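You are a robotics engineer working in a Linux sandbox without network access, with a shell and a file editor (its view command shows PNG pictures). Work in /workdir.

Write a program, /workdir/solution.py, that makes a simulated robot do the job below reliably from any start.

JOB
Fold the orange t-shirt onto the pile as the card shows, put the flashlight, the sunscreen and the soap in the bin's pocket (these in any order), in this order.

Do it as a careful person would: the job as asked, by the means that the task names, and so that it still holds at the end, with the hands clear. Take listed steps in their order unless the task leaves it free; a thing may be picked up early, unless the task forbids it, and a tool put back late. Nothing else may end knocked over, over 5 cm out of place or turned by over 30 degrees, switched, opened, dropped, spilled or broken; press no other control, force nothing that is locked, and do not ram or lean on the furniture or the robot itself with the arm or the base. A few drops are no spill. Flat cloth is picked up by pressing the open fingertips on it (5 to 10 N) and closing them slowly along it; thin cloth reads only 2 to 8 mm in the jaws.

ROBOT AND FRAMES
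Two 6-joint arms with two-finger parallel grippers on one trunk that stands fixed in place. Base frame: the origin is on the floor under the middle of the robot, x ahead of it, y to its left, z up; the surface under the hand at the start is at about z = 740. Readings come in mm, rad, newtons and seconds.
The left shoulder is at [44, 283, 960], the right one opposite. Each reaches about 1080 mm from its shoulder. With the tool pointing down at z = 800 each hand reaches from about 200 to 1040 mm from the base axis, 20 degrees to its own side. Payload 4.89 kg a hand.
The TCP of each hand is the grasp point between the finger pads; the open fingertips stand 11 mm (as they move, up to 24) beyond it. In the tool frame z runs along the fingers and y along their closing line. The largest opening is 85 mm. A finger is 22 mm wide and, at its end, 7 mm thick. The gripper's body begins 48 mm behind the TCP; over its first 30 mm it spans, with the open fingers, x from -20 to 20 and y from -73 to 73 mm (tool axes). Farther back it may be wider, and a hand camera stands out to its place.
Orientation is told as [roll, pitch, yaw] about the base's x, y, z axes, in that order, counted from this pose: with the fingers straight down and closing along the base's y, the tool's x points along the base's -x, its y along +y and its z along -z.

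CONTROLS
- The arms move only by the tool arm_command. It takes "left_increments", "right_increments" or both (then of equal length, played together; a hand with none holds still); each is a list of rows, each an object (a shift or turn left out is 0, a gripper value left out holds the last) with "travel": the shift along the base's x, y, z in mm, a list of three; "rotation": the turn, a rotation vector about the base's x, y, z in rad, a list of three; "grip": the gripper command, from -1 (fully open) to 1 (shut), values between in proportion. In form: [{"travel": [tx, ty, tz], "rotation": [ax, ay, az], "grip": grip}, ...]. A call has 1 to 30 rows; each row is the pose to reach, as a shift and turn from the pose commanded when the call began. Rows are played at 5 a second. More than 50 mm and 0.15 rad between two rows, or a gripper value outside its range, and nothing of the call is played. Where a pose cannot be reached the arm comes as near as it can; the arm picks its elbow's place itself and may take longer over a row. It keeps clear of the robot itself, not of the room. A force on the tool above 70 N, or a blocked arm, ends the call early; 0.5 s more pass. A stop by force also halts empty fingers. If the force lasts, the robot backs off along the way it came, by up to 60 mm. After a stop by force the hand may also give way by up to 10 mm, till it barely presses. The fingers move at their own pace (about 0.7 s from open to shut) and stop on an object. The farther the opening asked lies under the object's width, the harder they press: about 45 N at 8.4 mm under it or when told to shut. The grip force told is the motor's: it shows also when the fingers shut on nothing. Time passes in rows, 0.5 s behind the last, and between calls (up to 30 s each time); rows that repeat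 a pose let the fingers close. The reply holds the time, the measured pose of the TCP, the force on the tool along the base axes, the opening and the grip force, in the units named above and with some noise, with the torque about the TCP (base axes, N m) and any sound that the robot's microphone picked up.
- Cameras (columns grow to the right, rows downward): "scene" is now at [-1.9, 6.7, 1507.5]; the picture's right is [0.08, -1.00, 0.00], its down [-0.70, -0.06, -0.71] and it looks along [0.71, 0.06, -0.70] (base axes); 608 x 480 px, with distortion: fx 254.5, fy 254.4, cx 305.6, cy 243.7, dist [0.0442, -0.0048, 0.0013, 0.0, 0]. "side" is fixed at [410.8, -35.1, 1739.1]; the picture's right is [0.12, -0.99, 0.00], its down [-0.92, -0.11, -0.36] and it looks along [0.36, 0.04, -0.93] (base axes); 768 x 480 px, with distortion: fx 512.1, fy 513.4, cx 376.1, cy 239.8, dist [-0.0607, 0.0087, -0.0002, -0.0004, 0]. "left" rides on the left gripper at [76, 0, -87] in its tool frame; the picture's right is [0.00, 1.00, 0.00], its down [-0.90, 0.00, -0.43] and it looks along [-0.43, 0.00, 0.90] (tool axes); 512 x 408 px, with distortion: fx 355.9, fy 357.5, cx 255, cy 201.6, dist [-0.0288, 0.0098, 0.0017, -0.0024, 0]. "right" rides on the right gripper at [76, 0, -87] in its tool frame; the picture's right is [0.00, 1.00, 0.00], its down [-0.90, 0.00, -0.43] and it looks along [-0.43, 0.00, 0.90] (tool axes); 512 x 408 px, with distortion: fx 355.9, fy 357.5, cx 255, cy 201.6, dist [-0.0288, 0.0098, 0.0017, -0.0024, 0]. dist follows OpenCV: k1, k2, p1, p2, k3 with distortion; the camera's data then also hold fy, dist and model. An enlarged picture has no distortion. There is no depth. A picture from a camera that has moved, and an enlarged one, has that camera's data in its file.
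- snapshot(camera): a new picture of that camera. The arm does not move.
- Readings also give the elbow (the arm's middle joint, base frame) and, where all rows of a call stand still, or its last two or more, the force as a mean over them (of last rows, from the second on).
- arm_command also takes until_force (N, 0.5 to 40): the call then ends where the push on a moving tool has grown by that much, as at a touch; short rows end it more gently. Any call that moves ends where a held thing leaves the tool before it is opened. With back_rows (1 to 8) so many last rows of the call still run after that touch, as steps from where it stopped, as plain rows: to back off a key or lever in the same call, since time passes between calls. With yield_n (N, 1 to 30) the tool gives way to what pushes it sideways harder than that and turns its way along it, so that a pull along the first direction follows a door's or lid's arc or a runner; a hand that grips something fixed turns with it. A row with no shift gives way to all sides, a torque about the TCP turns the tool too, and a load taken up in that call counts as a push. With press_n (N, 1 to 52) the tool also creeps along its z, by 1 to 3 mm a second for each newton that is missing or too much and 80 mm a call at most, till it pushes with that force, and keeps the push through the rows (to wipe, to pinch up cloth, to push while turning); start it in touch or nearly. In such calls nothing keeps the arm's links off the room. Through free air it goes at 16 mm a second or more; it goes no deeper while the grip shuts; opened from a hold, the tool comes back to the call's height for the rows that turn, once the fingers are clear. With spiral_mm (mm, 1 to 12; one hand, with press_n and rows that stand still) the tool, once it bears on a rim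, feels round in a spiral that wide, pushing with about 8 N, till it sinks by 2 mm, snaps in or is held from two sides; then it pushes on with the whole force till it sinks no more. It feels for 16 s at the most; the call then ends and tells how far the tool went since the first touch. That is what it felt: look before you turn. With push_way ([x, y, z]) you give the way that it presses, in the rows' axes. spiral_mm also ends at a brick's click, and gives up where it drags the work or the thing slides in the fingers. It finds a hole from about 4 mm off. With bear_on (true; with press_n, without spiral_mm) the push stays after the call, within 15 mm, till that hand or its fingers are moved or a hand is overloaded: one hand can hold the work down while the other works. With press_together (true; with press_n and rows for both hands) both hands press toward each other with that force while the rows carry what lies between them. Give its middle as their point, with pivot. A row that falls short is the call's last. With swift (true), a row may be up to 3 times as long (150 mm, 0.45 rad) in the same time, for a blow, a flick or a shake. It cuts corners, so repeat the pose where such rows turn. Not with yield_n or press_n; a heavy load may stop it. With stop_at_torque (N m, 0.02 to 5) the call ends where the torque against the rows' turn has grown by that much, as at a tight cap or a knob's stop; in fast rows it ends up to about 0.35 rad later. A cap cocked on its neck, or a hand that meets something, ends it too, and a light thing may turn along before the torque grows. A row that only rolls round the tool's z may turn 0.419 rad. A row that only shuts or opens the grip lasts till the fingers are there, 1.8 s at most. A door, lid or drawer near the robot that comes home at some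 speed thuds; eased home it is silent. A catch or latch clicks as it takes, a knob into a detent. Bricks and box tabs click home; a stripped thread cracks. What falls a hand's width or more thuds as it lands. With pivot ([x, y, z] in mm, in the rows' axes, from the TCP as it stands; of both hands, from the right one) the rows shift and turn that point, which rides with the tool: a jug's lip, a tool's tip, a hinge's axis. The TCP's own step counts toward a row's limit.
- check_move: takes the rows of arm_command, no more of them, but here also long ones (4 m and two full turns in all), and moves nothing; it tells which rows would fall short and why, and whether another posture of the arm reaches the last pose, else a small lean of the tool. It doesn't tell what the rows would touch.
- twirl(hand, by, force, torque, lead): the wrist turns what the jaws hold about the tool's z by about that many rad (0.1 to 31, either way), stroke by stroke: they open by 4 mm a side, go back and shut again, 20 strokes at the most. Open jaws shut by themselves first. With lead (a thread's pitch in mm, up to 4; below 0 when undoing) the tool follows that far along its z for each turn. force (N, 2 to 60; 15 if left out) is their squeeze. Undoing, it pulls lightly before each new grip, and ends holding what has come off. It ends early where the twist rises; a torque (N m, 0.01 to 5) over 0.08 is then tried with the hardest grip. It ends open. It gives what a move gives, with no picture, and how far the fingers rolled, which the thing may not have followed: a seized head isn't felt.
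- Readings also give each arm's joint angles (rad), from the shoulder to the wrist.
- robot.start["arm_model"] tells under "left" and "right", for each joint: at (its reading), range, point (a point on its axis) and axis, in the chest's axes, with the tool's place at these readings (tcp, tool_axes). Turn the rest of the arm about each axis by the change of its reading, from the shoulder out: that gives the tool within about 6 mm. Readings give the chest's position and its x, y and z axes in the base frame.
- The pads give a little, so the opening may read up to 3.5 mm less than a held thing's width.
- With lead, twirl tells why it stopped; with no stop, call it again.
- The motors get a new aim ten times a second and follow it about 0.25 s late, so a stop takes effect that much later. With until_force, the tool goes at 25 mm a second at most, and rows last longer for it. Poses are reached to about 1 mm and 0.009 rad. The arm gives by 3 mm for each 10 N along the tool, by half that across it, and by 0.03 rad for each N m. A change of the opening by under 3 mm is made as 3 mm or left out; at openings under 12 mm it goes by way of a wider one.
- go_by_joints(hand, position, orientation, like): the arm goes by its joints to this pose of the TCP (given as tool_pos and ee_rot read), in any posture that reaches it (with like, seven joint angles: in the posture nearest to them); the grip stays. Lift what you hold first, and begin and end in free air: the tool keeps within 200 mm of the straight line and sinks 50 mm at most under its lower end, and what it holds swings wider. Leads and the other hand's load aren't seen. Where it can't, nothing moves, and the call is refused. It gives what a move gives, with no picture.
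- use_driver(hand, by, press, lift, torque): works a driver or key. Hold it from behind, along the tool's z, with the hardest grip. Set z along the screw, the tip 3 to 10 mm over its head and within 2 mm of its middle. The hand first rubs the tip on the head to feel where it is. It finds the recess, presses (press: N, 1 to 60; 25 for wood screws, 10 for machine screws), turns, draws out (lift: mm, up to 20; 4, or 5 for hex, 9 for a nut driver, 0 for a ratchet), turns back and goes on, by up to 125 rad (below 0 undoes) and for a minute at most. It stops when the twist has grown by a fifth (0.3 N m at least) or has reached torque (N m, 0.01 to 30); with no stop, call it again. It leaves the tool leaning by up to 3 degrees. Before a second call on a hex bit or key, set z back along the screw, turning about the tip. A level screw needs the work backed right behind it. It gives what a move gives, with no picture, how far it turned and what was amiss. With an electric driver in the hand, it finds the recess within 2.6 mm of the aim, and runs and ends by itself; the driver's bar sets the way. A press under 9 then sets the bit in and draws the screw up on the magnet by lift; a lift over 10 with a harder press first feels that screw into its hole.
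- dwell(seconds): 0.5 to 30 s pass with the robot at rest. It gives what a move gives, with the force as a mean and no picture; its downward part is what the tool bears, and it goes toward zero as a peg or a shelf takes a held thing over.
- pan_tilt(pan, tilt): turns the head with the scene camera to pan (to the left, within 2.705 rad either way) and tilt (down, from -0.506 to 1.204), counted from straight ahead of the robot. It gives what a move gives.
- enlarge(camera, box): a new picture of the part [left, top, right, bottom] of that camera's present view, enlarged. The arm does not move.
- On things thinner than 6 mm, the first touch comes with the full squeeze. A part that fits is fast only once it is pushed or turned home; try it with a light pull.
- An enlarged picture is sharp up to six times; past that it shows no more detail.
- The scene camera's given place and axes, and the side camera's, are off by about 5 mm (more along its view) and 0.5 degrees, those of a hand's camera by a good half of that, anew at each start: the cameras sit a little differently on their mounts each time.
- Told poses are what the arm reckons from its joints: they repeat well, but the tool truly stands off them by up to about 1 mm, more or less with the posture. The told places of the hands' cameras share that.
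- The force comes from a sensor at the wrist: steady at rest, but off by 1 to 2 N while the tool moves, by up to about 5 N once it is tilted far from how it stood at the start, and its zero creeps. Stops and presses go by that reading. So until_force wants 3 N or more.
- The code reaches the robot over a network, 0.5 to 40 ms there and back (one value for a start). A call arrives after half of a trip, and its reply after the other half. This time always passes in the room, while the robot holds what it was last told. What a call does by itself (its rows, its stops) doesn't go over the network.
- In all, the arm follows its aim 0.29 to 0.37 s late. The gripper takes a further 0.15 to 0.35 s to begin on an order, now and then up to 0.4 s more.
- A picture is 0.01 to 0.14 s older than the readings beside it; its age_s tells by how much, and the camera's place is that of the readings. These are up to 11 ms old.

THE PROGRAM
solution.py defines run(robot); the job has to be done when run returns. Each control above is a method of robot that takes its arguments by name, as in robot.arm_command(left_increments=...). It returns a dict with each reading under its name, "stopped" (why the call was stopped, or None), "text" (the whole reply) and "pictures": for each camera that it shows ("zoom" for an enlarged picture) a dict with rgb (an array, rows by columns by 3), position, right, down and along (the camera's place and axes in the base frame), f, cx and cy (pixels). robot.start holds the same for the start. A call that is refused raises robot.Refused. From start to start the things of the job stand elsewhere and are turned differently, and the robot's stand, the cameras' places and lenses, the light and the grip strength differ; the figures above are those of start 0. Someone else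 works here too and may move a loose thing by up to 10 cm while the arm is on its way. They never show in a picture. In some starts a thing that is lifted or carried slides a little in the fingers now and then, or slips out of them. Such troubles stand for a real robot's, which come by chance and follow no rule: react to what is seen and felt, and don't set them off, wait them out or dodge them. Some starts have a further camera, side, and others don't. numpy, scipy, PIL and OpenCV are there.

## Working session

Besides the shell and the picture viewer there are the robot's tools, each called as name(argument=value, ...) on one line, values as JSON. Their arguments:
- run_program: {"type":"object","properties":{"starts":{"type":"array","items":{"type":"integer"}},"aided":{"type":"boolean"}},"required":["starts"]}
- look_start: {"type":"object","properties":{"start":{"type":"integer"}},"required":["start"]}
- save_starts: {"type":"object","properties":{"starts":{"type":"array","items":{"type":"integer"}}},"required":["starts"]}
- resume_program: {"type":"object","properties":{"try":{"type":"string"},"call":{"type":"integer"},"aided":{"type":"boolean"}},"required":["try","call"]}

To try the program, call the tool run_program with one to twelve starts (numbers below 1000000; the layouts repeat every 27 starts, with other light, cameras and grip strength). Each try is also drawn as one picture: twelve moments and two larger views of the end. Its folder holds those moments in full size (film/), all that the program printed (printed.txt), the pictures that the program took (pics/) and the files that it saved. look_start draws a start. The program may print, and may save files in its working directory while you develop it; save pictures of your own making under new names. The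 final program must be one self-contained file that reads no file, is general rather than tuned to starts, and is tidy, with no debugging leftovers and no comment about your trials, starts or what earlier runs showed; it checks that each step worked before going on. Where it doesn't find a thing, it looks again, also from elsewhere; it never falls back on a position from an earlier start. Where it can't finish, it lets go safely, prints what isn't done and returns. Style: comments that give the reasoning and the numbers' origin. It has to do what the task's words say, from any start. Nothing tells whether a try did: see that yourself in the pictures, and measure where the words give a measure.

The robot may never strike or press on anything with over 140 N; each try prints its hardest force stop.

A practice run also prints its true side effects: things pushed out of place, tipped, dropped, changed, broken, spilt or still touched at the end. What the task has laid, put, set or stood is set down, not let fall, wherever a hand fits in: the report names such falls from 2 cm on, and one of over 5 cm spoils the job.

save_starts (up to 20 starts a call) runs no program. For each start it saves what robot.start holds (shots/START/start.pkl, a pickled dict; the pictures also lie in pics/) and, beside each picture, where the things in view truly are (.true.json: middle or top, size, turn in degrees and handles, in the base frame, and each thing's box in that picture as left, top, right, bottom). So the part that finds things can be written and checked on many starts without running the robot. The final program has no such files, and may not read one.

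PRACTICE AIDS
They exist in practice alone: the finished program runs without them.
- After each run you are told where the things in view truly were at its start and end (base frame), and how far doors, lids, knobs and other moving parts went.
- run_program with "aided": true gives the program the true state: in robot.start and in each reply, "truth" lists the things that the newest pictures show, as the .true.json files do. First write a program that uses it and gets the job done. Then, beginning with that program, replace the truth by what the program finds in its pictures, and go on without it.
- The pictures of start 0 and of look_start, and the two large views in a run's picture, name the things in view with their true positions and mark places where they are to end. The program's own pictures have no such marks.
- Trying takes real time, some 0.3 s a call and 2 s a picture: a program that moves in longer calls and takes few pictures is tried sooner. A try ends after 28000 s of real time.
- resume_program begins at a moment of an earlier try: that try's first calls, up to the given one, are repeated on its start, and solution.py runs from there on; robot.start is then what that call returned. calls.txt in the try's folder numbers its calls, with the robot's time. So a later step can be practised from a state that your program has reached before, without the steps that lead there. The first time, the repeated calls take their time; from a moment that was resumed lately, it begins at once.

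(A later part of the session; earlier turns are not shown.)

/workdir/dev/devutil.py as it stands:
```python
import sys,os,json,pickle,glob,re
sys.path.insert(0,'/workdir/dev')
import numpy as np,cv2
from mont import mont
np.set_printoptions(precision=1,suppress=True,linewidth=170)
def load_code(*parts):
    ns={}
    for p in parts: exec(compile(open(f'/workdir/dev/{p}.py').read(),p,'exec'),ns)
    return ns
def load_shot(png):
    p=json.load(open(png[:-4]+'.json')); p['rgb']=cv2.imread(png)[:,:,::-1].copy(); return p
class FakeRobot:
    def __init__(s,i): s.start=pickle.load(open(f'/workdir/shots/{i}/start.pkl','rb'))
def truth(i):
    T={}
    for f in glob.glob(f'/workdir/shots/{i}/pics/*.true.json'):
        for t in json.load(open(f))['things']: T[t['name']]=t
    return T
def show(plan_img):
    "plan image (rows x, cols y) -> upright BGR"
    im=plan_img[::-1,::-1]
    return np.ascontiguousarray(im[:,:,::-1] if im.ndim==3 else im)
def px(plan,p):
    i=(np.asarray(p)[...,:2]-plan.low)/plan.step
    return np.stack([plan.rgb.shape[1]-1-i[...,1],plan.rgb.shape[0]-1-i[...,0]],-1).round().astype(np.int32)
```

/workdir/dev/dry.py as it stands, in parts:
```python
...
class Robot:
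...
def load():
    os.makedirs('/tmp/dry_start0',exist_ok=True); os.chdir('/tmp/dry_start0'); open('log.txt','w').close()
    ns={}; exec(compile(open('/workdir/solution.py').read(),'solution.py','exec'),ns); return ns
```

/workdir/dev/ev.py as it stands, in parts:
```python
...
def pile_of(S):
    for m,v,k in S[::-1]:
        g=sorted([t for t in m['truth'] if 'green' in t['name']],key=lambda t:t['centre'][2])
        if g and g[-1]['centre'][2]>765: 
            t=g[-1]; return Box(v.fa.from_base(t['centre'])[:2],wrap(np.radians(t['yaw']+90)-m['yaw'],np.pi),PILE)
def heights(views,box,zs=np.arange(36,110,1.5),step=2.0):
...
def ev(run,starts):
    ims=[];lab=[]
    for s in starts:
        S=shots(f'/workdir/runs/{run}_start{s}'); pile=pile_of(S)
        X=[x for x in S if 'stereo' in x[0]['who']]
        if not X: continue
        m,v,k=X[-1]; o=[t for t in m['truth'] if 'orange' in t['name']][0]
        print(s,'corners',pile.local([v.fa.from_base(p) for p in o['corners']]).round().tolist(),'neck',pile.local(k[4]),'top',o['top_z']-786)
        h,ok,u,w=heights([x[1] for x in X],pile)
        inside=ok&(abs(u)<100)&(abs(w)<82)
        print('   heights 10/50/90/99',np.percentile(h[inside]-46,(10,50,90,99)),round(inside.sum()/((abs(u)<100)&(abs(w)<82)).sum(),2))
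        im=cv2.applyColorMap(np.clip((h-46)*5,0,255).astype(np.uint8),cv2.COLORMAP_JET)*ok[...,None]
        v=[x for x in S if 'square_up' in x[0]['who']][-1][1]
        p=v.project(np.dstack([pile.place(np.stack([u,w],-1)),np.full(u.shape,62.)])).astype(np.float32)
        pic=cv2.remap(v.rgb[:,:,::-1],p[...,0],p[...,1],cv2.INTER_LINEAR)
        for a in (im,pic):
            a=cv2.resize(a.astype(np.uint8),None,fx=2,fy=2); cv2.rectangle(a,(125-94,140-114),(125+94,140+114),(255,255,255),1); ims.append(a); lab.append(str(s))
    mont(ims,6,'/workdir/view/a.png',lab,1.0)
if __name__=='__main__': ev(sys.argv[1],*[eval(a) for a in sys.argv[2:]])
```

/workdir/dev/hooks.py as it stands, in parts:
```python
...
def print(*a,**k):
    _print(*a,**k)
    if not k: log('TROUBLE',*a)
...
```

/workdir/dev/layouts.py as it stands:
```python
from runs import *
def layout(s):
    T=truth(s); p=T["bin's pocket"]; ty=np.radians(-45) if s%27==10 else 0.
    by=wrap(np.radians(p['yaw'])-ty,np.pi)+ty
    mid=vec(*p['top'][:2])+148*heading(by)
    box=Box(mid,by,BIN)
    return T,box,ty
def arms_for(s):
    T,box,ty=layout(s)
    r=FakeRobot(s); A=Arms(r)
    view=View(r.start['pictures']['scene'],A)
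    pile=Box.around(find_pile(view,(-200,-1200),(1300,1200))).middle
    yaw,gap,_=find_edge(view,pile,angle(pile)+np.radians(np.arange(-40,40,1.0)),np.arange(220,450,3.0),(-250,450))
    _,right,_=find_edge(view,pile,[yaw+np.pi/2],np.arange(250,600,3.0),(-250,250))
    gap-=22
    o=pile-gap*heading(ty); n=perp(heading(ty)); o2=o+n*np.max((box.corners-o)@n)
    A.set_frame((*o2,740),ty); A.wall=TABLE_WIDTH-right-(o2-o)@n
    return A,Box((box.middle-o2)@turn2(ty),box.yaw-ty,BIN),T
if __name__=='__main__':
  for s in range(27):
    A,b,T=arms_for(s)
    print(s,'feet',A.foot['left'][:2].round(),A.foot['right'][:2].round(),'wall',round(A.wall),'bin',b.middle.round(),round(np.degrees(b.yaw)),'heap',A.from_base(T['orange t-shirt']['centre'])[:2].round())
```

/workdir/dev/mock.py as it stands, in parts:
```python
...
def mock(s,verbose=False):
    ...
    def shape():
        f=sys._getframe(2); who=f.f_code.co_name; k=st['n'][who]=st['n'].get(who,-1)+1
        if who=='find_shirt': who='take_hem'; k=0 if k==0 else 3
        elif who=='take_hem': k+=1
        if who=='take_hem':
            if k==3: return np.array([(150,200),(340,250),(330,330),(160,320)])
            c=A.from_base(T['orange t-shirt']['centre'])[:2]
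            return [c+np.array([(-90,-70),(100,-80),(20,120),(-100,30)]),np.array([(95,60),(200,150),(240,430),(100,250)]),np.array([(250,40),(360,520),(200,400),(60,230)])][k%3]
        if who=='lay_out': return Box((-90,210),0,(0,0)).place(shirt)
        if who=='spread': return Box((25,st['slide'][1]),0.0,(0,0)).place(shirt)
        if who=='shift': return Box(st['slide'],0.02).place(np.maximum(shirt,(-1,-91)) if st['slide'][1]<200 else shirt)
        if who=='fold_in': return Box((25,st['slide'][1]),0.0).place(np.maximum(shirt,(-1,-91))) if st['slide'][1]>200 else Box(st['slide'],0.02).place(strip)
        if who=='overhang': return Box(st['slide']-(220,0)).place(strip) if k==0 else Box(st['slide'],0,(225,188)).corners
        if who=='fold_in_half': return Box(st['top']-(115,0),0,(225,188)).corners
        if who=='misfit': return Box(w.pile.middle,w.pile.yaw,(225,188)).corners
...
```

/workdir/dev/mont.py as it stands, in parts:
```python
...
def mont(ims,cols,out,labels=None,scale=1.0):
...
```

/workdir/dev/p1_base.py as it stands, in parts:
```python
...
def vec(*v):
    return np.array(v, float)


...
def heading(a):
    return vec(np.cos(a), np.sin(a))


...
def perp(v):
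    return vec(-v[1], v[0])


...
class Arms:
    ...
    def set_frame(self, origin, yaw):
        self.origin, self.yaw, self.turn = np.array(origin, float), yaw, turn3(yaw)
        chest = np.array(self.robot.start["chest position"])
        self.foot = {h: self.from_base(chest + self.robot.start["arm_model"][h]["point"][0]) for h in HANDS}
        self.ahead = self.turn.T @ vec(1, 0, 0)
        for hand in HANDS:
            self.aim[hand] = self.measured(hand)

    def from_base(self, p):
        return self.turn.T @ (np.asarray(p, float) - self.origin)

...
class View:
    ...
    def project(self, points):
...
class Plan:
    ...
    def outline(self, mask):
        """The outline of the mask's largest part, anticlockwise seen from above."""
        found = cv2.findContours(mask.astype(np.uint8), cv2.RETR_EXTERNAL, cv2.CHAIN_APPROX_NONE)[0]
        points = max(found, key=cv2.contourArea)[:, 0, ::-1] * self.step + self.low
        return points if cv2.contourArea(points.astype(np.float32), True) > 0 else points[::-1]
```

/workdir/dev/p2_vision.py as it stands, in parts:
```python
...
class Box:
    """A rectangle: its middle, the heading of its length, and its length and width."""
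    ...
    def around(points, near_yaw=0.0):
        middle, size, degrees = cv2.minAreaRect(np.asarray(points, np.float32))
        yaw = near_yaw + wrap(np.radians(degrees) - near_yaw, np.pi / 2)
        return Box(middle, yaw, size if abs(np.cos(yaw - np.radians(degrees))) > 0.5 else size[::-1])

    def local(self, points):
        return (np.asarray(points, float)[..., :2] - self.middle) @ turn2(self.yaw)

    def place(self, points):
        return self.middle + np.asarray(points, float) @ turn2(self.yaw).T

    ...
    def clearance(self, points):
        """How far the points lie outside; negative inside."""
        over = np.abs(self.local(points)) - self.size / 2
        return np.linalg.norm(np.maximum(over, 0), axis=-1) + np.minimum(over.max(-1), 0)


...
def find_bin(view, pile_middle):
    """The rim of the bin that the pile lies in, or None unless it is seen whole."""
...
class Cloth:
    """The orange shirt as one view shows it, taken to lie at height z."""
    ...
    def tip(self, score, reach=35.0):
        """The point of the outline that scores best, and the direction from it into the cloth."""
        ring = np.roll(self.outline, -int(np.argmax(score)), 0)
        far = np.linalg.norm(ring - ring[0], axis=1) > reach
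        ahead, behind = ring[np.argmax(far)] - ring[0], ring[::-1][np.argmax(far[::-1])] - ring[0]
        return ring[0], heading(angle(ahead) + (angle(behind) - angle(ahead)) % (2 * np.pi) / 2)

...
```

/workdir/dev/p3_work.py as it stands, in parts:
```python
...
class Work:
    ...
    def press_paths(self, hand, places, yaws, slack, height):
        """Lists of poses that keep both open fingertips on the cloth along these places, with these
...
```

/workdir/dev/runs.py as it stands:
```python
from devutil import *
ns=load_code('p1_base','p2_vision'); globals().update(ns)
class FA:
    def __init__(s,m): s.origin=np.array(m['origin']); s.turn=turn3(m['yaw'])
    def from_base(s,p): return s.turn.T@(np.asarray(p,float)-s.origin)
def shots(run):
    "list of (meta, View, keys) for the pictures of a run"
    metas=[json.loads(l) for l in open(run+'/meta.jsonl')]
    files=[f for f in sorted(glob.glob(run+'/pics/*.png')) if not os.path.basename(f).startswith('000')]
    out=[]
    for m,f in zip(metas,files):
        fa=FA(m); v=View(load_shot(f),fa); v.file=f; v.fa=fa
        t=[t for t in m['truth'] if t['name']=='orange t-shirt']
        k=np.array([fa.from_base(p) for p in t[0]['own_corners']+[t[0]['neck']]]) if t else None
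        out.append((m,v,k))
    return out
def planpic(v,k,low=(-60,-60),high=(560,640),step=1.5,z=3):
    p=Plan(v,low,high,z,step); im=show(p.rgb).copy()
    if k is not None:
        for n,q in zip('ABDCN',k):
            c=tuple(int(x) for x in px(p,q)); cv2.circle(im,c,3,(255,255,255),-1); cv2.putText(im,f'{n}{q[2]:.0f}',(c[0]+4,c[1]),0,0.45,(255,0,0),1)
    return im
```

```bash
cd /workdir/dev; cat > ev3.py <<'E'
"per attempt: spread, strip, packet, overhanging packet, on the pile, heights"
import sys
from ev import *
def attempts(S):
    A=[]
    for x in S:
        w=x[0]['who']
        if w[1:3]==['look','spread'] and (not A or any('spread'!=y[0]['who'][2] and 'lay_out'!=y[0]['who'][2] for y in A[-1])): A.append([])
        if A: A[-1].append(x)
    return A
def pilepic(v,pile,z=60.,H=250):
    u,w=np.meshgrid(np.linspace(150,-150,H),np.linspace(125,-125,H*5//6),indexing='ij')
    p=v.project(np.dstack([pile.place(np.stack([u,w],-1)),np.full(u.shape,z)])).astype(np.float32)
    pic=cv2.remap(v.rgb[:,:,::-1],p[...,0],p[...,1],cv2.INTER_LINEAR); return frame(pic)
def frame(pic):
    h,w=pic.shape[:2]; s=h/300; cv2.rectangle(pic,(int(w/2-94.5*s),int(h/2-114.5*s)),(int(w/2+94.5*s),int(h/2+114.5*s)),(255,255,255),1); return pic
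def ev3(run,starts,cols=2):
    ims=[];lab=[]
    for s in starts:
        S=shots(f'/workdir/runs/{run}_start{s}')
        for A in attempts(S):
            def pick(f,i=-1):
                X=[x for x in A if f(x[0]['who'])]; return X[i] if X else None
            row=[]
            for x,z in ((pick(lambda w:w[2]=='fold_in'),5),(pick(lambda w:w[1:3]==['look','fold_in_half']),10)):
                if x is None: row.append(np.zeros((250,125 if z==5 else 208,3),np.uint8)); continue
                c=Box.around(Cloth(x[1],z).outline).middle; h=vec(250,125) if z==5 else vec(150,125)
                row.append(cv2.resize(planpic(x[1],x[2] if z>5 else None,c-h,c+h,2.0 if z==5 else 1.2,z),(125 if z==5 else 208,250)))
            if not row[0].any(): continue
            x=pick(lambda w:w[2]=='misfit'); pic=hm=np.zeros((250,208,3),np.uint8)
            if x:
                m,v,k=x; pile=pile_of(S[:[q[0]['n'] for q in S].index(m['n'])+1]); pic=pilepic(v,pile)
                o=[t for t in m['truth'] if 'orange' in t['name']][0]; c=Cloth(v,58); b=Box.around(c.outline,pile.yaw)
                X=[x]+[y for y in A if 'stereo' in y[0]['who']]; hh=''
                if len(X)>1:
                    h,ok,u,w=heights([y[1] for y in X],pile); inside=ok&(abs(u)<105)&(abs(w)<85); hh=np.percentile(h[inside]-46,(10,50,90,99))
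                    im=cv2.applyColorMap(np.clip((h-46)*5,0,255).astype(np.uint8),cv2.COLORMAP_JET)*ok[...,None]
                    hm=frame(cv2.resize(np.pad(im.astype(np.uint8),((5,5),(0,0),(0,0))),(208,250)))
                print(s,'corn',sorted(pile.local([v.fa.from_base(p) for p in o['corners']]).round().astype(int).tolist()),'neck',pile.local(k[4]),'top',o['top_z']-786,'seen',pile.local(b.middle),round(np.degrees(b.yaw-pile.yaw),1),b.size,'print',pile.local(c.print.mean(0)) if c.print_shows else None,'h',hh)
            ims.append(np.hstack(row+[pic,hm])); lab.append(str(s))
    mont(ims,cols,'/workdir/view/a.png',lab,1.0)
if __name__=='__main__': ev3(sys.argv[1],*[eval(a) for a in sys.argv[2:]])
E
python3 ev3.py 020 "[0,1,2,3,5,6,7,11,12,14,17,21]"
```

```text
0 corn [[-115, 88], [-113, -88], [86, 94], [87, -80]] neck [79. 10.] top 42.0 seen [-13.   8.] 1.0 [221. 212.] print [-46.  16.] h [ 8. 22. 29. 48.]
1 corn [[-109, -83], [-105, 101], [91, 89], [97, -86]] neck [80.  2.] top 38.0 seen [-5.  4.] 0.5 [222. 188.] print [-33.  -2.] h [14. 23. 32. 35.]
2 corn [[-111, 88], [-110, -83], [93, -77], [101, 78]] neck [22. -4.] top 44.0 seen [-7.  2.] 1.2 [211. 177.] print [-41.   9.] h [ 8. 23. 30. 36.]
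3 corn [[-116, -80], [-116, 85], [91, -89], [98, 81]] neck [65. -3.] top 45.0 seen [-5. -0.] -1.3 [224. 179.] print [-34.  12.] h [17. 28. 35. 58.]
5 corn [[-118, 62], [-97, -110], [79, 87], [102, -89]] neck [ 85. -18.] top 44.0 seen [ -3. -19.] 8.5 [225. 190.] print [-21. -22.] h [10. 26. 30. 41.]
6 corn [[-128, 81], [-102, -95], [86, 85], [95, -78]] neck [ 67. -14.] top 38.0 seen [-9. -8.] 5.3 [217. 193.] print [-44. -14.] h [16. 29. 36. 41.]
7 corn [[-111, -55], [-102, 116], [93, 118], [94, -54]] neck [53. 10.] top 52.0 seen [-9. 19.] -3.9 [223. 187.] print [-27.  20.] h [ 8. 16. 26. 48.]
11 corn [[-120, -56], [-91, 111], [74, -89], [106, 89]] neck [ 98. -17.] top 36.0 seen [-4.  3.] -6.4 [224. 186.] print [-26.  10.] h [ 6. 20. 28. 35.]
11 corn [[-107, -55], [-107, 116], [73, -67], [94, 100]] neck [92. 23.] top 41.0 seen [-6. 18.] -1.6 [228. 176.] print [-22.  21.] h [ 5. 18. 26. 40.]
12 corn [[-108, 86], [-105, -85], [88, 97], [101, -81]] neck [92.  5.] top 38.0 seen [1. 1.] 1.0 [213. 190.] print [-29.   9.] h [17. 28. 35. 40.]
14 corn [[-126, 76], [-97, -84], [69, 99], [89, -75]] neck [ 23. -51.] top 67.0 seen [-21.   2.] 8.2 [202. 207.] print [-74.  -9.] h [11. 24. 54. 60.]
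17 corn [[-103, -70], [-101, 90], [99, 107], [110, -64]] neck [63. -9.] top 60.0 seen [-2.  6.] 4.6 [214. 189.] print [-45.  24.] h [ 8. 22. 47. 56.]
```

View /workdir/view/a.png

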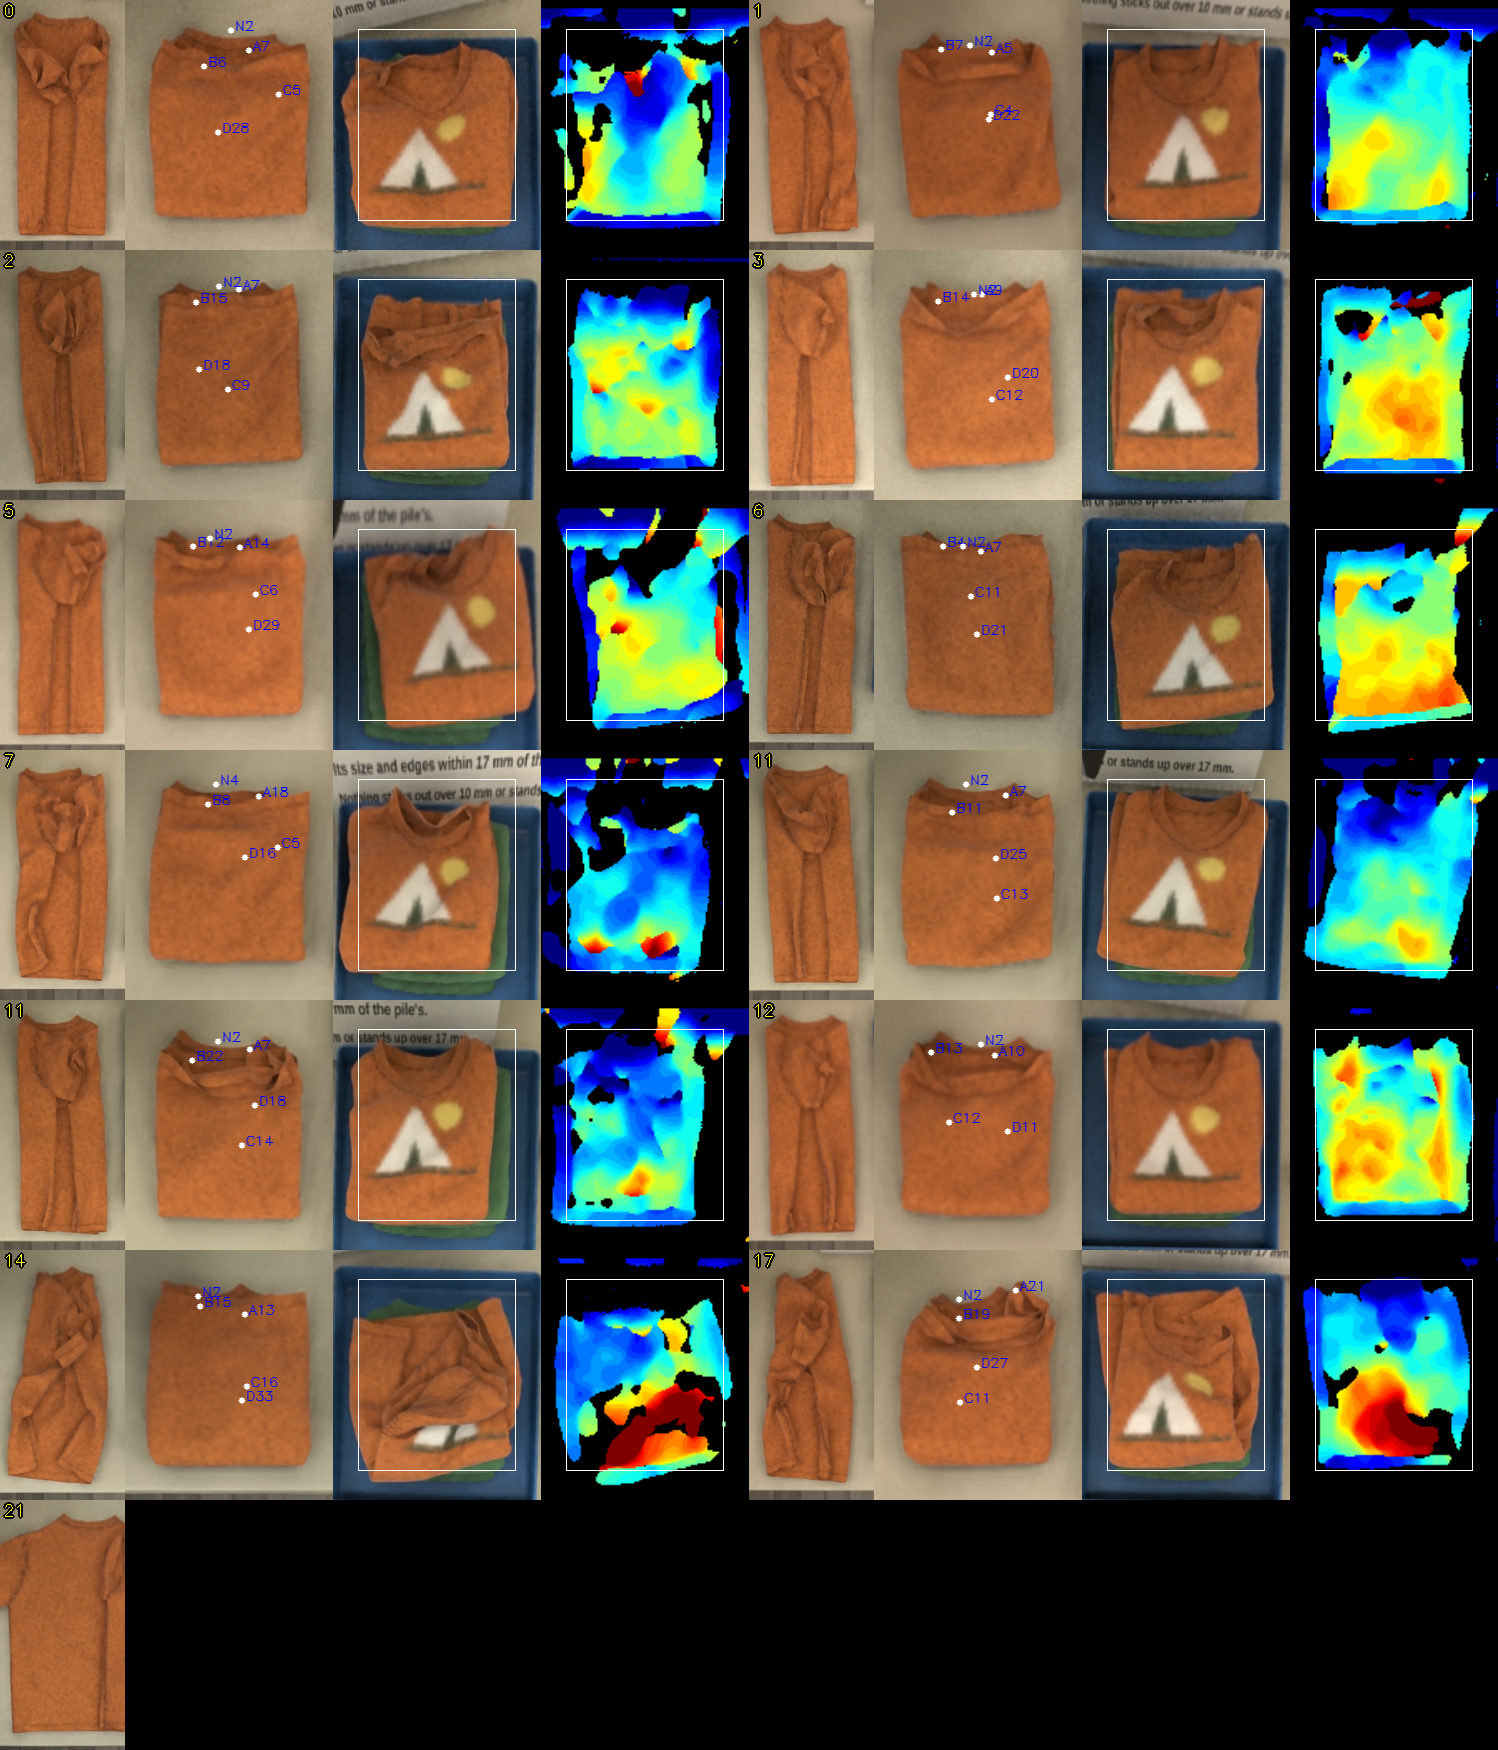

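```bash
cd /workdir/dev; python3 - <<'E'
from runs import *
ims=[];lab=[]
for s,lo in ((21,0),(0,112),(1,128),(2,106),(5,116),(7,118),(14,125)):
    S=[x for x in shots(f'/workdir/runs/020_start{s}') if x[0]['n']>lo and 'fold_shirt' in x[0]['who'] and 'stereo' not in x[0]['who']]
    if s==21: S=S[4:]
    for m,v,k in S[:10]:
        ims.append(cv2.resize(planpic(v,k,(-120,-330),(600,650),3.0,5),(240,176))); lab.append(f"{s}:{m['n']} {m['who'][2][:9]}")
    while len(ims)%(10 if s==21 else 5) or len(ims)%5: ims.append(np.zeros_like(ims[0])); lab.append('')
mont(ims,5,'/workdir/view/a.png',lab,1.25)
E
grep -E "TROUBLE|body|tip " ../runs/020_start21/log.txt | cut -c1-150 | head -30
```

```text
  body [308.5 151. ] -2.86 fit15 0.29 fit30 0.36 kept 0.42 print False area 34252.0
  tip [184. 292.] [ 0.5 -0.9] to keys [149.  83.  43. 231.  46.]
[7] arm_ touch<pinch<pinch_tip real=33 t=8.1 L[193. 277.   1.] y-1.1 l0.00 F[-0.8  0.   2. ] w40.3 STOP touch
  tip [104.  74.] [0.2 1. ] to keys [  7.  99. 293. 180. 382.]
[13] arm_ touch<pinch<pinch_tip real=215 t=21.0 R[109.  98.   2.] y1.3 l0.35 F[ 1.3 -0.3  1.7] w39.5 STOP touch
  tip [ 72. 148.] [1.  0.2] to keys [213.   6. 270. 141. 379.]
[22] arm_ touch<pinch<pinch_tip real=464 t=41.1 L[ 89. 152.   1.] y0.2 l0.00 F[-0.6 -0.2  2.7] w40.3 STOP touch
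  body [ 30.8 252.8] -0.02 fit15 1.00 fit30 1.00 kept 1.00 print False area 135096.0
  body [ 32.4 144.5] -0.09 fit15 0.71 fit30 0.76 kept 0.42 print False area 99240.0
TROUBLE the shirt has lost its shape; starting again
  body [ 38.4 203.9] -0.11 fit15 0.55 fit30 0.60 kept 0.42 print False area 98140.0
  tip [26. 56.] [0.7 0.7] to keys [ 58. 249. 385. 338. 420.]
[51] arm_ touch<pinch<pinch_tip real=985 t=103.0 L[38. 67.  3.] y0.7 l0.01 F[-0.2  0.1  2.7] w40.0 STOP touch
  tip [182.  -8.] [0.1 1. ] to keys [437. 341.  24. 152. 209.]
[57] arm_ touch<pinch<pinch_tip real=1241 t=121.7 R[184.  17.   4.] y-1.5 l0.40 F[ 1.2 -0.6  1.9] w40.3 STOP touch
  tip [ 64. 268.] [1.  0.2] to keys [370. 172. 311. 109. 148.]
[66] arm_ touch<pinch<pinch_tip real=1460 t=139.9 L[ 81. 272.   1.] y0.2 l0.00 F[-0.5 -0.3  3. ] w40.0 STOP touch
TROUBLE the shirt has slid off the table; starting again
TROUBLE not done: the shirt is not folded neatly on the pile
```

View /workdir/view/a.png

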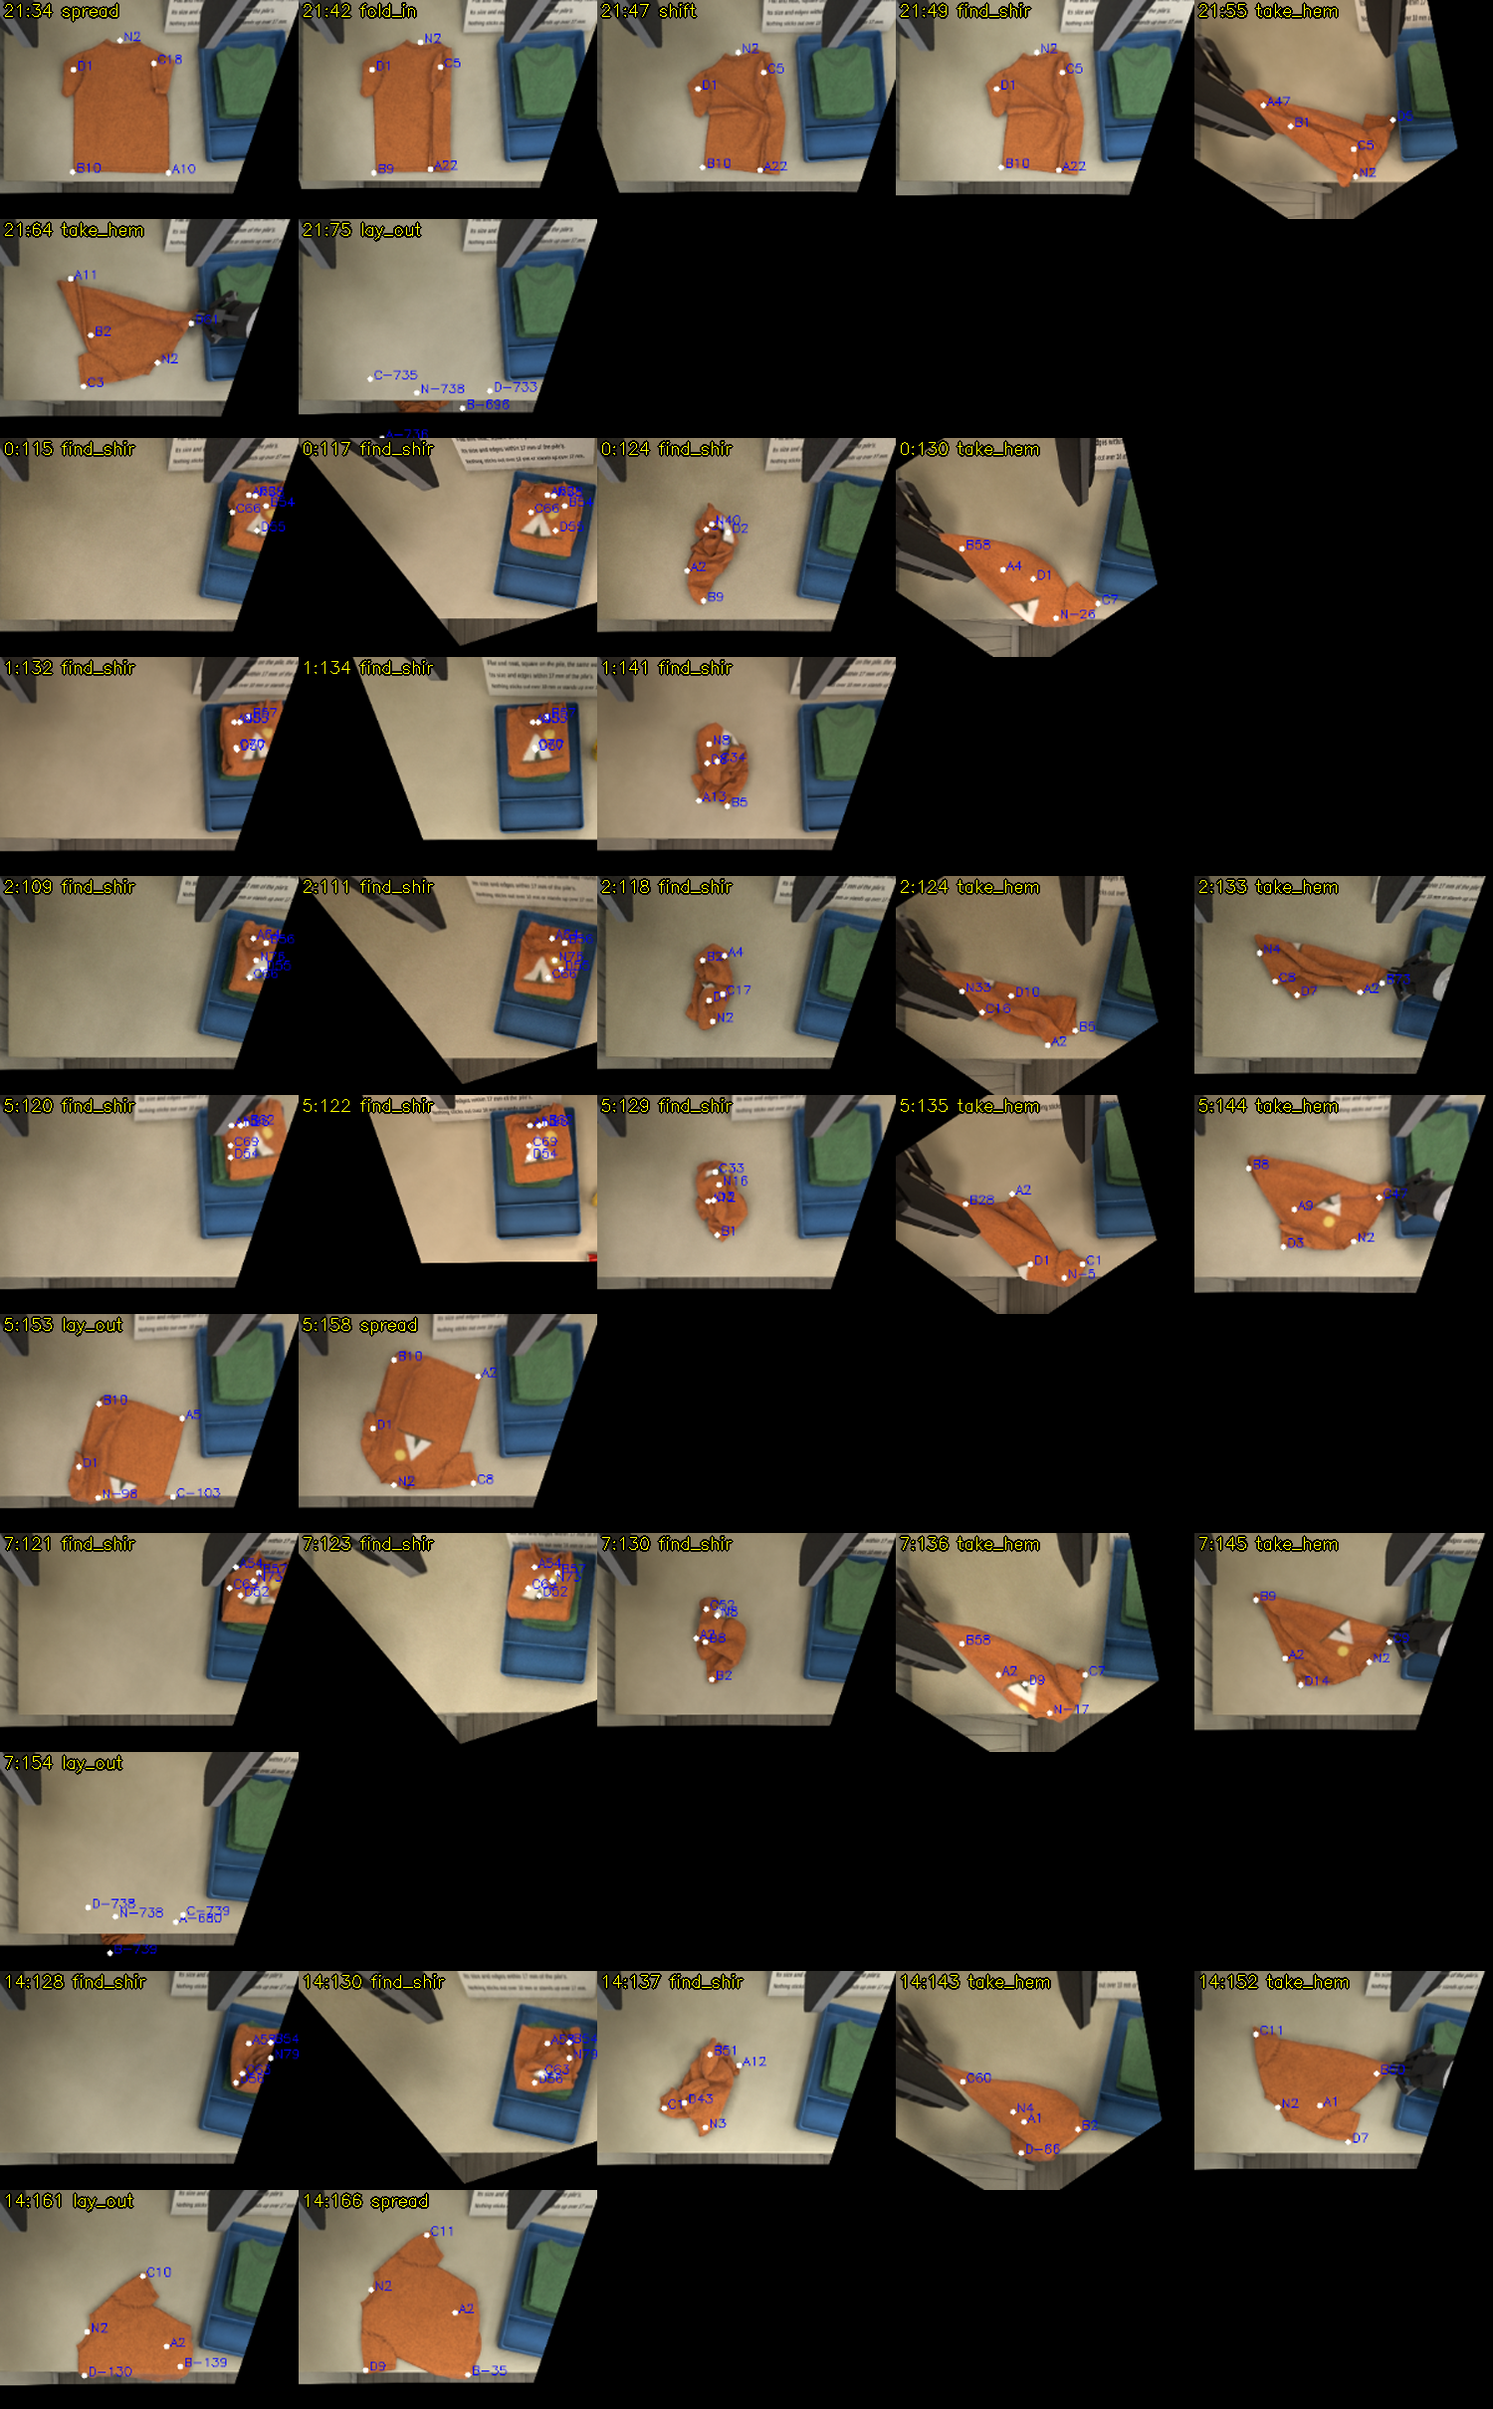

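```bash
cd /workdir/dev; python3 - <<'E'
from ev3 import *
ims=[];lab=[]
for s in (0,1,2,3,5,6,7,11,12,14,17):
    S=shots(f'/workdir/runs/020_start{s}')
    X=[x for x in S if x[0]['who'][2:4]==['overhang','lay_on_pile']]
    for m,v,k in X[:1]:
        o=[t for t in m['truth'] if 'orange' in t['name']][0]
        print(s,m['n'],'A',k[0],'B',k[1],'N',k[4],'corn',sorted(np.array([v.fa.from_base(p) for p in o['corners']]).round().astype(int).tolist()))
        ims.append(planpic(v,k,(-110,20),(210,270),1.0,8)); lab.append(f"{s}:{m['n']}")
mont(ims,6,'/workdir/view/a.png',lab,1.0)
print()
for run in ('020','018'):
  for d in sorted(glob.glob(f'/workdir/runs/{run}_start*')):
    S=shots(d)
    for i,(m,v,k) in enumerate(S):
        if m['who'][2]=='take_hem' and m['cam']=='left' and m['open']['right']<20:
            c=Cloth(v); R=np.array(m['hands']['right'][:2]); u=heading(1.35); n=perp(u)
            t,_=c.tip(c.outline@heading(1.35+np.pi/2+0.4)); t2,_=c.tip(c.outline@n)
            f=lambda p:np.array([(p-R)@u,(p-R)@n])
            print(d[-11:],m['n'],'R',R,'span',((c.outline-R)@u).max().round(),'tip',f(t),'apex',f(t2),'area',int(c.area/1000),'pr',int(c.print_shows),'near','ABDCN'[np.argmin(np.linalg.norm(k[:,:2]-t,axis=1))],'held','ABDCN'[np.argmin(np.linalg.norm(k[:,:2]-R,axis=1))])
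E
```

```text
0 80 A [-12. 204.  -5.] B [ -6. 142.   0.] N [-18. 190. -29.] corn [[-39, 109, 15], [6, 262, 18], [135, 37, 14], [183, 198, 31]]
1 94 A [-21. 181.  -6.] B [-36. 124.  -9.] N [-26. 159. -22.] corn [[-43, 76, 11], [-6, 241, 8], [148, 44, 29], [172, 216, 16]]
2 80 A [-36. 166. -19.] B [-33. 111.  -3.] N [-22. 141. -40.] corn [[-42, 225, 1], [-37, 65, -27], [152, 54, 19], [158, 228, 9]]
3 80 A [-29. 164. -16.] B [-31. 104.  -3.] N [-27. 153. -22.] corn [[-37, 80, 18], [-32, 233, 16], [161, 57, 14], [172, 220, 23]]
5 81 A [-34. 170. -12.] B [-39. 113. -14.] N [-27. 134. -39.] corn [[-48, 69, -2], [-32, 227, 22], [146, 49, 17], [160, 215, 11]]
6 80 A [-25. 156. -16.] B [-32. 107. -13.] N [-26. 130. -23.] corn [[-41, 58, 13], [-33, 223, 10], [153, 56, 19], [169, 227, 11]]
7 83 A [-26. 196. -17.] B [-21. 130. -19.] N [-15. 141. -54.] corn [[-44, 80, -22], [-38, 243, 15], [139, 45, 18], [159, 216, 23]]
11 80 A [-33. 184. -19.] B [-22. 116.   2.] N [-27. 136. -47.] corn [[-38, 228, 0], [-35, 64, 7], [149, 223, 29], [154, 56, 20]]
12 80 A [-20. 175.   2.] B [-34.  98.  -1.] N [-26. 161. -18.] corn [[-36, 79, 0], [-17, 237, 5], [150, 42, 31], [176, 209, 6]]
14 99 A [-17. 166.   6.] B [-27. 110.   4.] N [-19. 111. -32.] corn [[-46, 69, 6], [-31, 234, 3], [154, 52, 24], [165, 227, 16]]
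17 95 A [-40. 204.   2.] B [-15. 134.  15.] N [-24. 137. -22.] corn [[-43, 213, 5], [-30, 97, 5], [144, 55, 31], [169, 222, 10]]

/020_start0 20 R [250.  41.] span 436.0 tip [ 77. 220.] apex [ 83. 221.] area 81 pr 0 near B held A
/020_start1 20 R [249.  39.] span 420.0 tip [ 81. 200.] apex [ 90. 202.] area 80 pr 0 near B held A
020_start11 20 R [250.  39.] span 440.0 tip [103. 212.] apex [107. 213.] area 81 pr 0 near B held A
020_start11 134 R [249.  40.] span 409.0 tip [ 39. 154.] apex [183. 188.] area 72 pr 0 near B held A
020_start12 20 R [250.  39.] span 426.0 tip [ 90. 217.] apex [ 97. 218.] area 73 pr 0 near B held A
020_start14 20 R [249.  39.] span 431.0 tip [ 70. 220.] apex [ 74. 221.] area 81 pr 0 near B held A
020_start14 152 R [249.  40.] span 443.0 tip [ 43. 229.] apex [108. 233.] area 99 pr 0 near D held B
020_start17 20 R [249.  40.] span 402.0 tip [ 75. 217.] apex [ 84. 219.] area 76 pr 0 near B held A
/020_start2 20 R [250.  40.] span 422.0 tip [ 90. 213.] apex [ 97. 214.] area 77 pr 0 near B held A
/020_start2 133 R [249.  40.] span 434.0 tip [50. 51.] apex [257. 114.] area 50 pr 0 near A held B
020_start21 20 R [250.  40.] span 399.0 tip [ 66. 197.] apex [ 72. 199.] area 67 pr 0 near B held A
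020_start21 64 R [249.  40.] span 442.0 tip [182. 231.] apex [286. 269.] area 91 pr 0 near C held D
/020_start3 20 R [250.  40.] span 459.0 tip [103. 206.] apex [107. 207.] area 89 pr 0 near B held A
/020_start5 20 R [250.  40.] span 420.0 tip [ 76. 203.] apex [ 83. 205.] area 76 pr 0 near B held A
/020_start5 144 R [249.  40.] span 454.0 tip [ 81. 179.] apex [282. 216.] area 92 pr 1 near N held C
/020_start6 20 R [250.  40.] span 450.0 tip [ 93. 197.] apex [ 99. 198.] area 94 pr 0 near B held A
/020_start7 20 R [249.  40.] span 401.0 tip [ 71. 216.] apex [107. 218.] area 71 pr 0 near B held A
/020_start7 145 R [250.  40.] span 439.0 tip [120. 180.] apex [224. 208.] area 79 pr 1 near D held C
/018_start0 20 R [249.  41.] span 431.0 tip [ 74. 214.] apex [ 84. 216.] area 74 pr 0 near B held A
/018_start1 20 R [249.  40.] span 437.0 tip [ 90. 200.] apex [ 96. 201.] area 76 pr 0 near B held A
018_start13 20 R [250.  39.] span 427.0 tip [ 79. 218.] apex [ 83. 219.] area 76 pr 0 near B held A
018_start14 20 R [249.  41.] span 396.0 tip [ 67. 217.] apex [ 71. 218.] area 66 pr 0 near B held A
018_start17 20 R [250.  40.] span 413.0 tip [ 73. 221.] apex [ 81. 223.] area 78 pr 0 near B held A
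018_start17 82 R [250.  40.] span 421.0 tip [ -6. 107.] apex [309. 174.] area 69 pr 0 near C held N
/018_start2 20 R [249.  40.] span 422.0 tip [ 82. 212.] apex [ 92. 215.] area 73 pr 0 near B held A
/018_start3 20 R [249.  40.] span 457.0 tip [ 99. 198.] apex [107. 200.] area 91 pr 0 near B held A
/018_start4 20 R [250.  39.] span 440.0 tip [ 98. 214.] apex [102. 215.] area 80 pr 0 near B held A
/018_start5 20 R [250.  40.] span 426.0 tip [ 79. 212.] apex [ 89. 214.] area 74 pr 0 near B held A
/018_start7 20 R [250.  41.] span 401.0 tip [ 62. 211.] apex [ 70. 213.] area 70 pr 0 near B held A
/018_start7 82 R [250.  40.] span 416.0 tip [  1. 133.] apex [327. 168.] area 75 pr 0 near C held N
/018_start8 20 R [249.  41.] span 407.0 tip [ 69. 209.] apex [ 75. 211.] area 70 pr 0 near B held A
/018_start9 20 R [250.  40.] span 433.0 tip [ 94. 211.] apex [114. 214.] area 82 pr 0 near B held A
```

View /workdir/view/a.png

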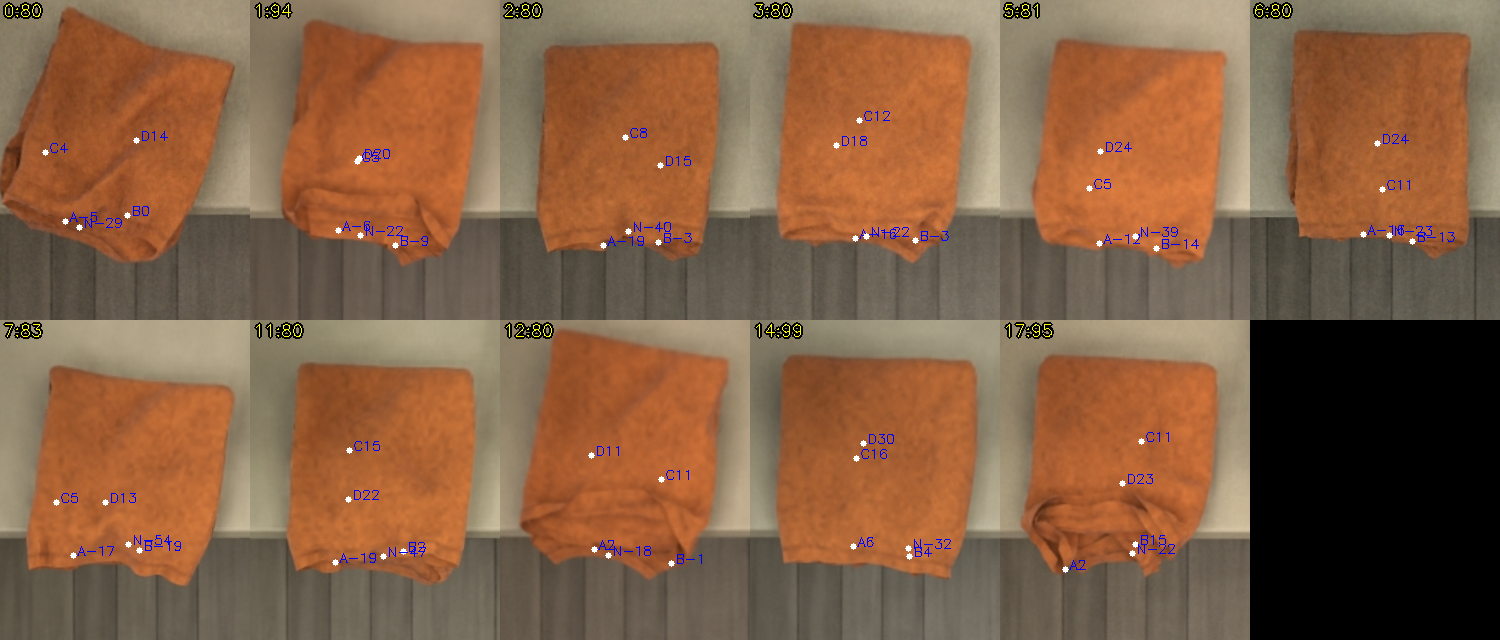

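```bash
cd /workdir/dev; python3 - <<'E'
from ev3 import *
ims=[];lab=[]
for s in (5,7):
    S=shots(f'/workdir/runs/020_start{s}')
    X=[x for x in S if 'find_things' in x[0]['who']]
    for m,v,k in X[:1]:
        b=[t for t in m['truth'] if 'camp bin' in t['name']][0]; c=v.fa.from_base(b['centre'])[:2]
        for mid in (c+(53,0),c-(20,0)):
            r=find_bin(v,mid); print(s,c,r and r.middle)
        ims.append(v.rgb[:,:,::-1]); lab.append(str(s))
    m,v,k=[x for x in S if 'put_away' in x[0]['who']][1]; ims.append(v.rgb[:,:,::-1]); lab.append(str(s))
mont(ims,4,'/workdir/view/a.png',lab,0.75)
E
grep -A14 -m1 "find_things" ../runs/020_start5/log.txt | cut -c1-170; cat > t1.py <<'E'
from dry import *
import layouts
for s in (7,13,14,17,21,22,24,10):
    ns=load(); Box=ns['Box']; A0,b,T=layouts.arms_for(s)
    r=Robot(s,None); w=ns['Job'](r); A=w.arms; A.set_frame(A0.origin,A0.yaw); A.wall=A0.wall; w.bin=Box(b.middle,b.yaw,ns['BIN'])
    y=max(245,270-w.bin.clearance((340,0)))+5
    out=[]
    for spot in ((60,-55),(45,-60),(35,-65),(30,-70)):
        pl=[np.array([28,yy])+spot for yy in np.linspace(y,122,5)]
        p=w.press_paths('right',pl,np.zeros(5),np.pi/2,0.); out.append((len(p),p and round(np.linalg.norm(p[0][0].lean),2)))
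    print(s,A.foot['right'].round(),round(y),out)
E
python3 t1.py
```

```text
[160] snap picture<look<find_things real=3402 t=304.7
   TRUTH [[392.0, 60.0, 2.0], [448.0, 335.0, 10.0], [223.0, 406.0, 1.0], [43.0, 74.0, 8.0], [37.0, 335.0, 2.0]] 0.9 36.0
  box [ 325.2 -131.3] 0.052 [404.6 263.5]
  thing sunscreen [ 249.4 -334.1] 93 94 0.92 [ 250.  -330.3   47. ]
  thing soap [ 167.6 -386.7] 15 28 0.9 [ 169.  -383.3   14. ]
  thing flashlight [  62.2 -340.1] 93 30 0.86 [  65.  -339.3   15. ]
[161] arm_ travel<travel<put_away real=3405 t=307.7 R[ 249. -335.  144.] y0.1 l0.00 F[-0.2  0.3 -0.1] w72.0
[162] snap picture<put_away<pack real=3407 t=307.7
   TRUTH [[392.0, 60.0, 2.0], [448.0, 335.0, 10.0], [223.0, 406.0, 1.0], [43.0, 74.0, 8.0], [37.0, 335.0, 2.0]] 0.9 36.0
  thing sunscreen [ 250.6 -331.5] 96 94 0.94 [ 250.  -330.3   47. ]
  thing soap [ 181.5 -372.4] 27 84 0.75 [ 169.  -383.3   14. ]
[163] arm_ put_away<pack<do real=3408 t=309.1 R[ 250. -332.  109.] y0.1 l0.00 F[-0.  -0.2 -0.1] w72.0
[164] snap picture<put_away<pack real=3409 t=309.1
   TRUTH [[392.0, 60.0, 2.0], [448.0, 335.0, 10.0], [223.0, 406.0, 1.0], [43.0, 74.0, 8.0], [37.0, 335.0, 2.0]] 0.9 36.0
  thing sunscreen [ 251.2 -331.1] 96 94 0.95 [ 250.  -330.3   47. ]
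7 [-564. -610.  220.] 250 [(1, np.float64(0.6)), (0, []), (3, np.float64(0.5)), (2, np.float64(0.6))]
13 [-520. -642.  220.] 265 [(1, np.float64(0.7)), (4, np.float64(0.6)), (6, np.float64(0.6)), (12, np.float64(0.5))]
14 [-518. -700.  220.] 250 [(0, []), (0, []), (0, []), (0, [])]
17 [-513. -643.  220.] 271 [(0, []), (0, []), (0, []), (3, np.float64(0.5))]
21 [-504. -660.  220.] 266 [(0, []), (0, []), (4, np.float64(0.7)), (8, np.float64(0.5))]
22 [-521. -641.  220.] 257 [(3, np.float64(0.6)), (8, np.float64(0.6)), (16, np.float64(0.5)), (17, np.float64(0.5))]
24 [-524. -649.  220.] 257 [(0, []), (0, []), (2, np.float64(0.8)), (5, np.float64(0.7))]
10 [-229. -279.  220.] 268 [(80, np.float64(0.0)), (80, np.float64(0.0)), (80, np.float64(0.0)), (80, np.float64(0.0))]Traceback (most recent call last):
  File "<stdin>", line 7, in <module>
IndexError: list index out of range
```

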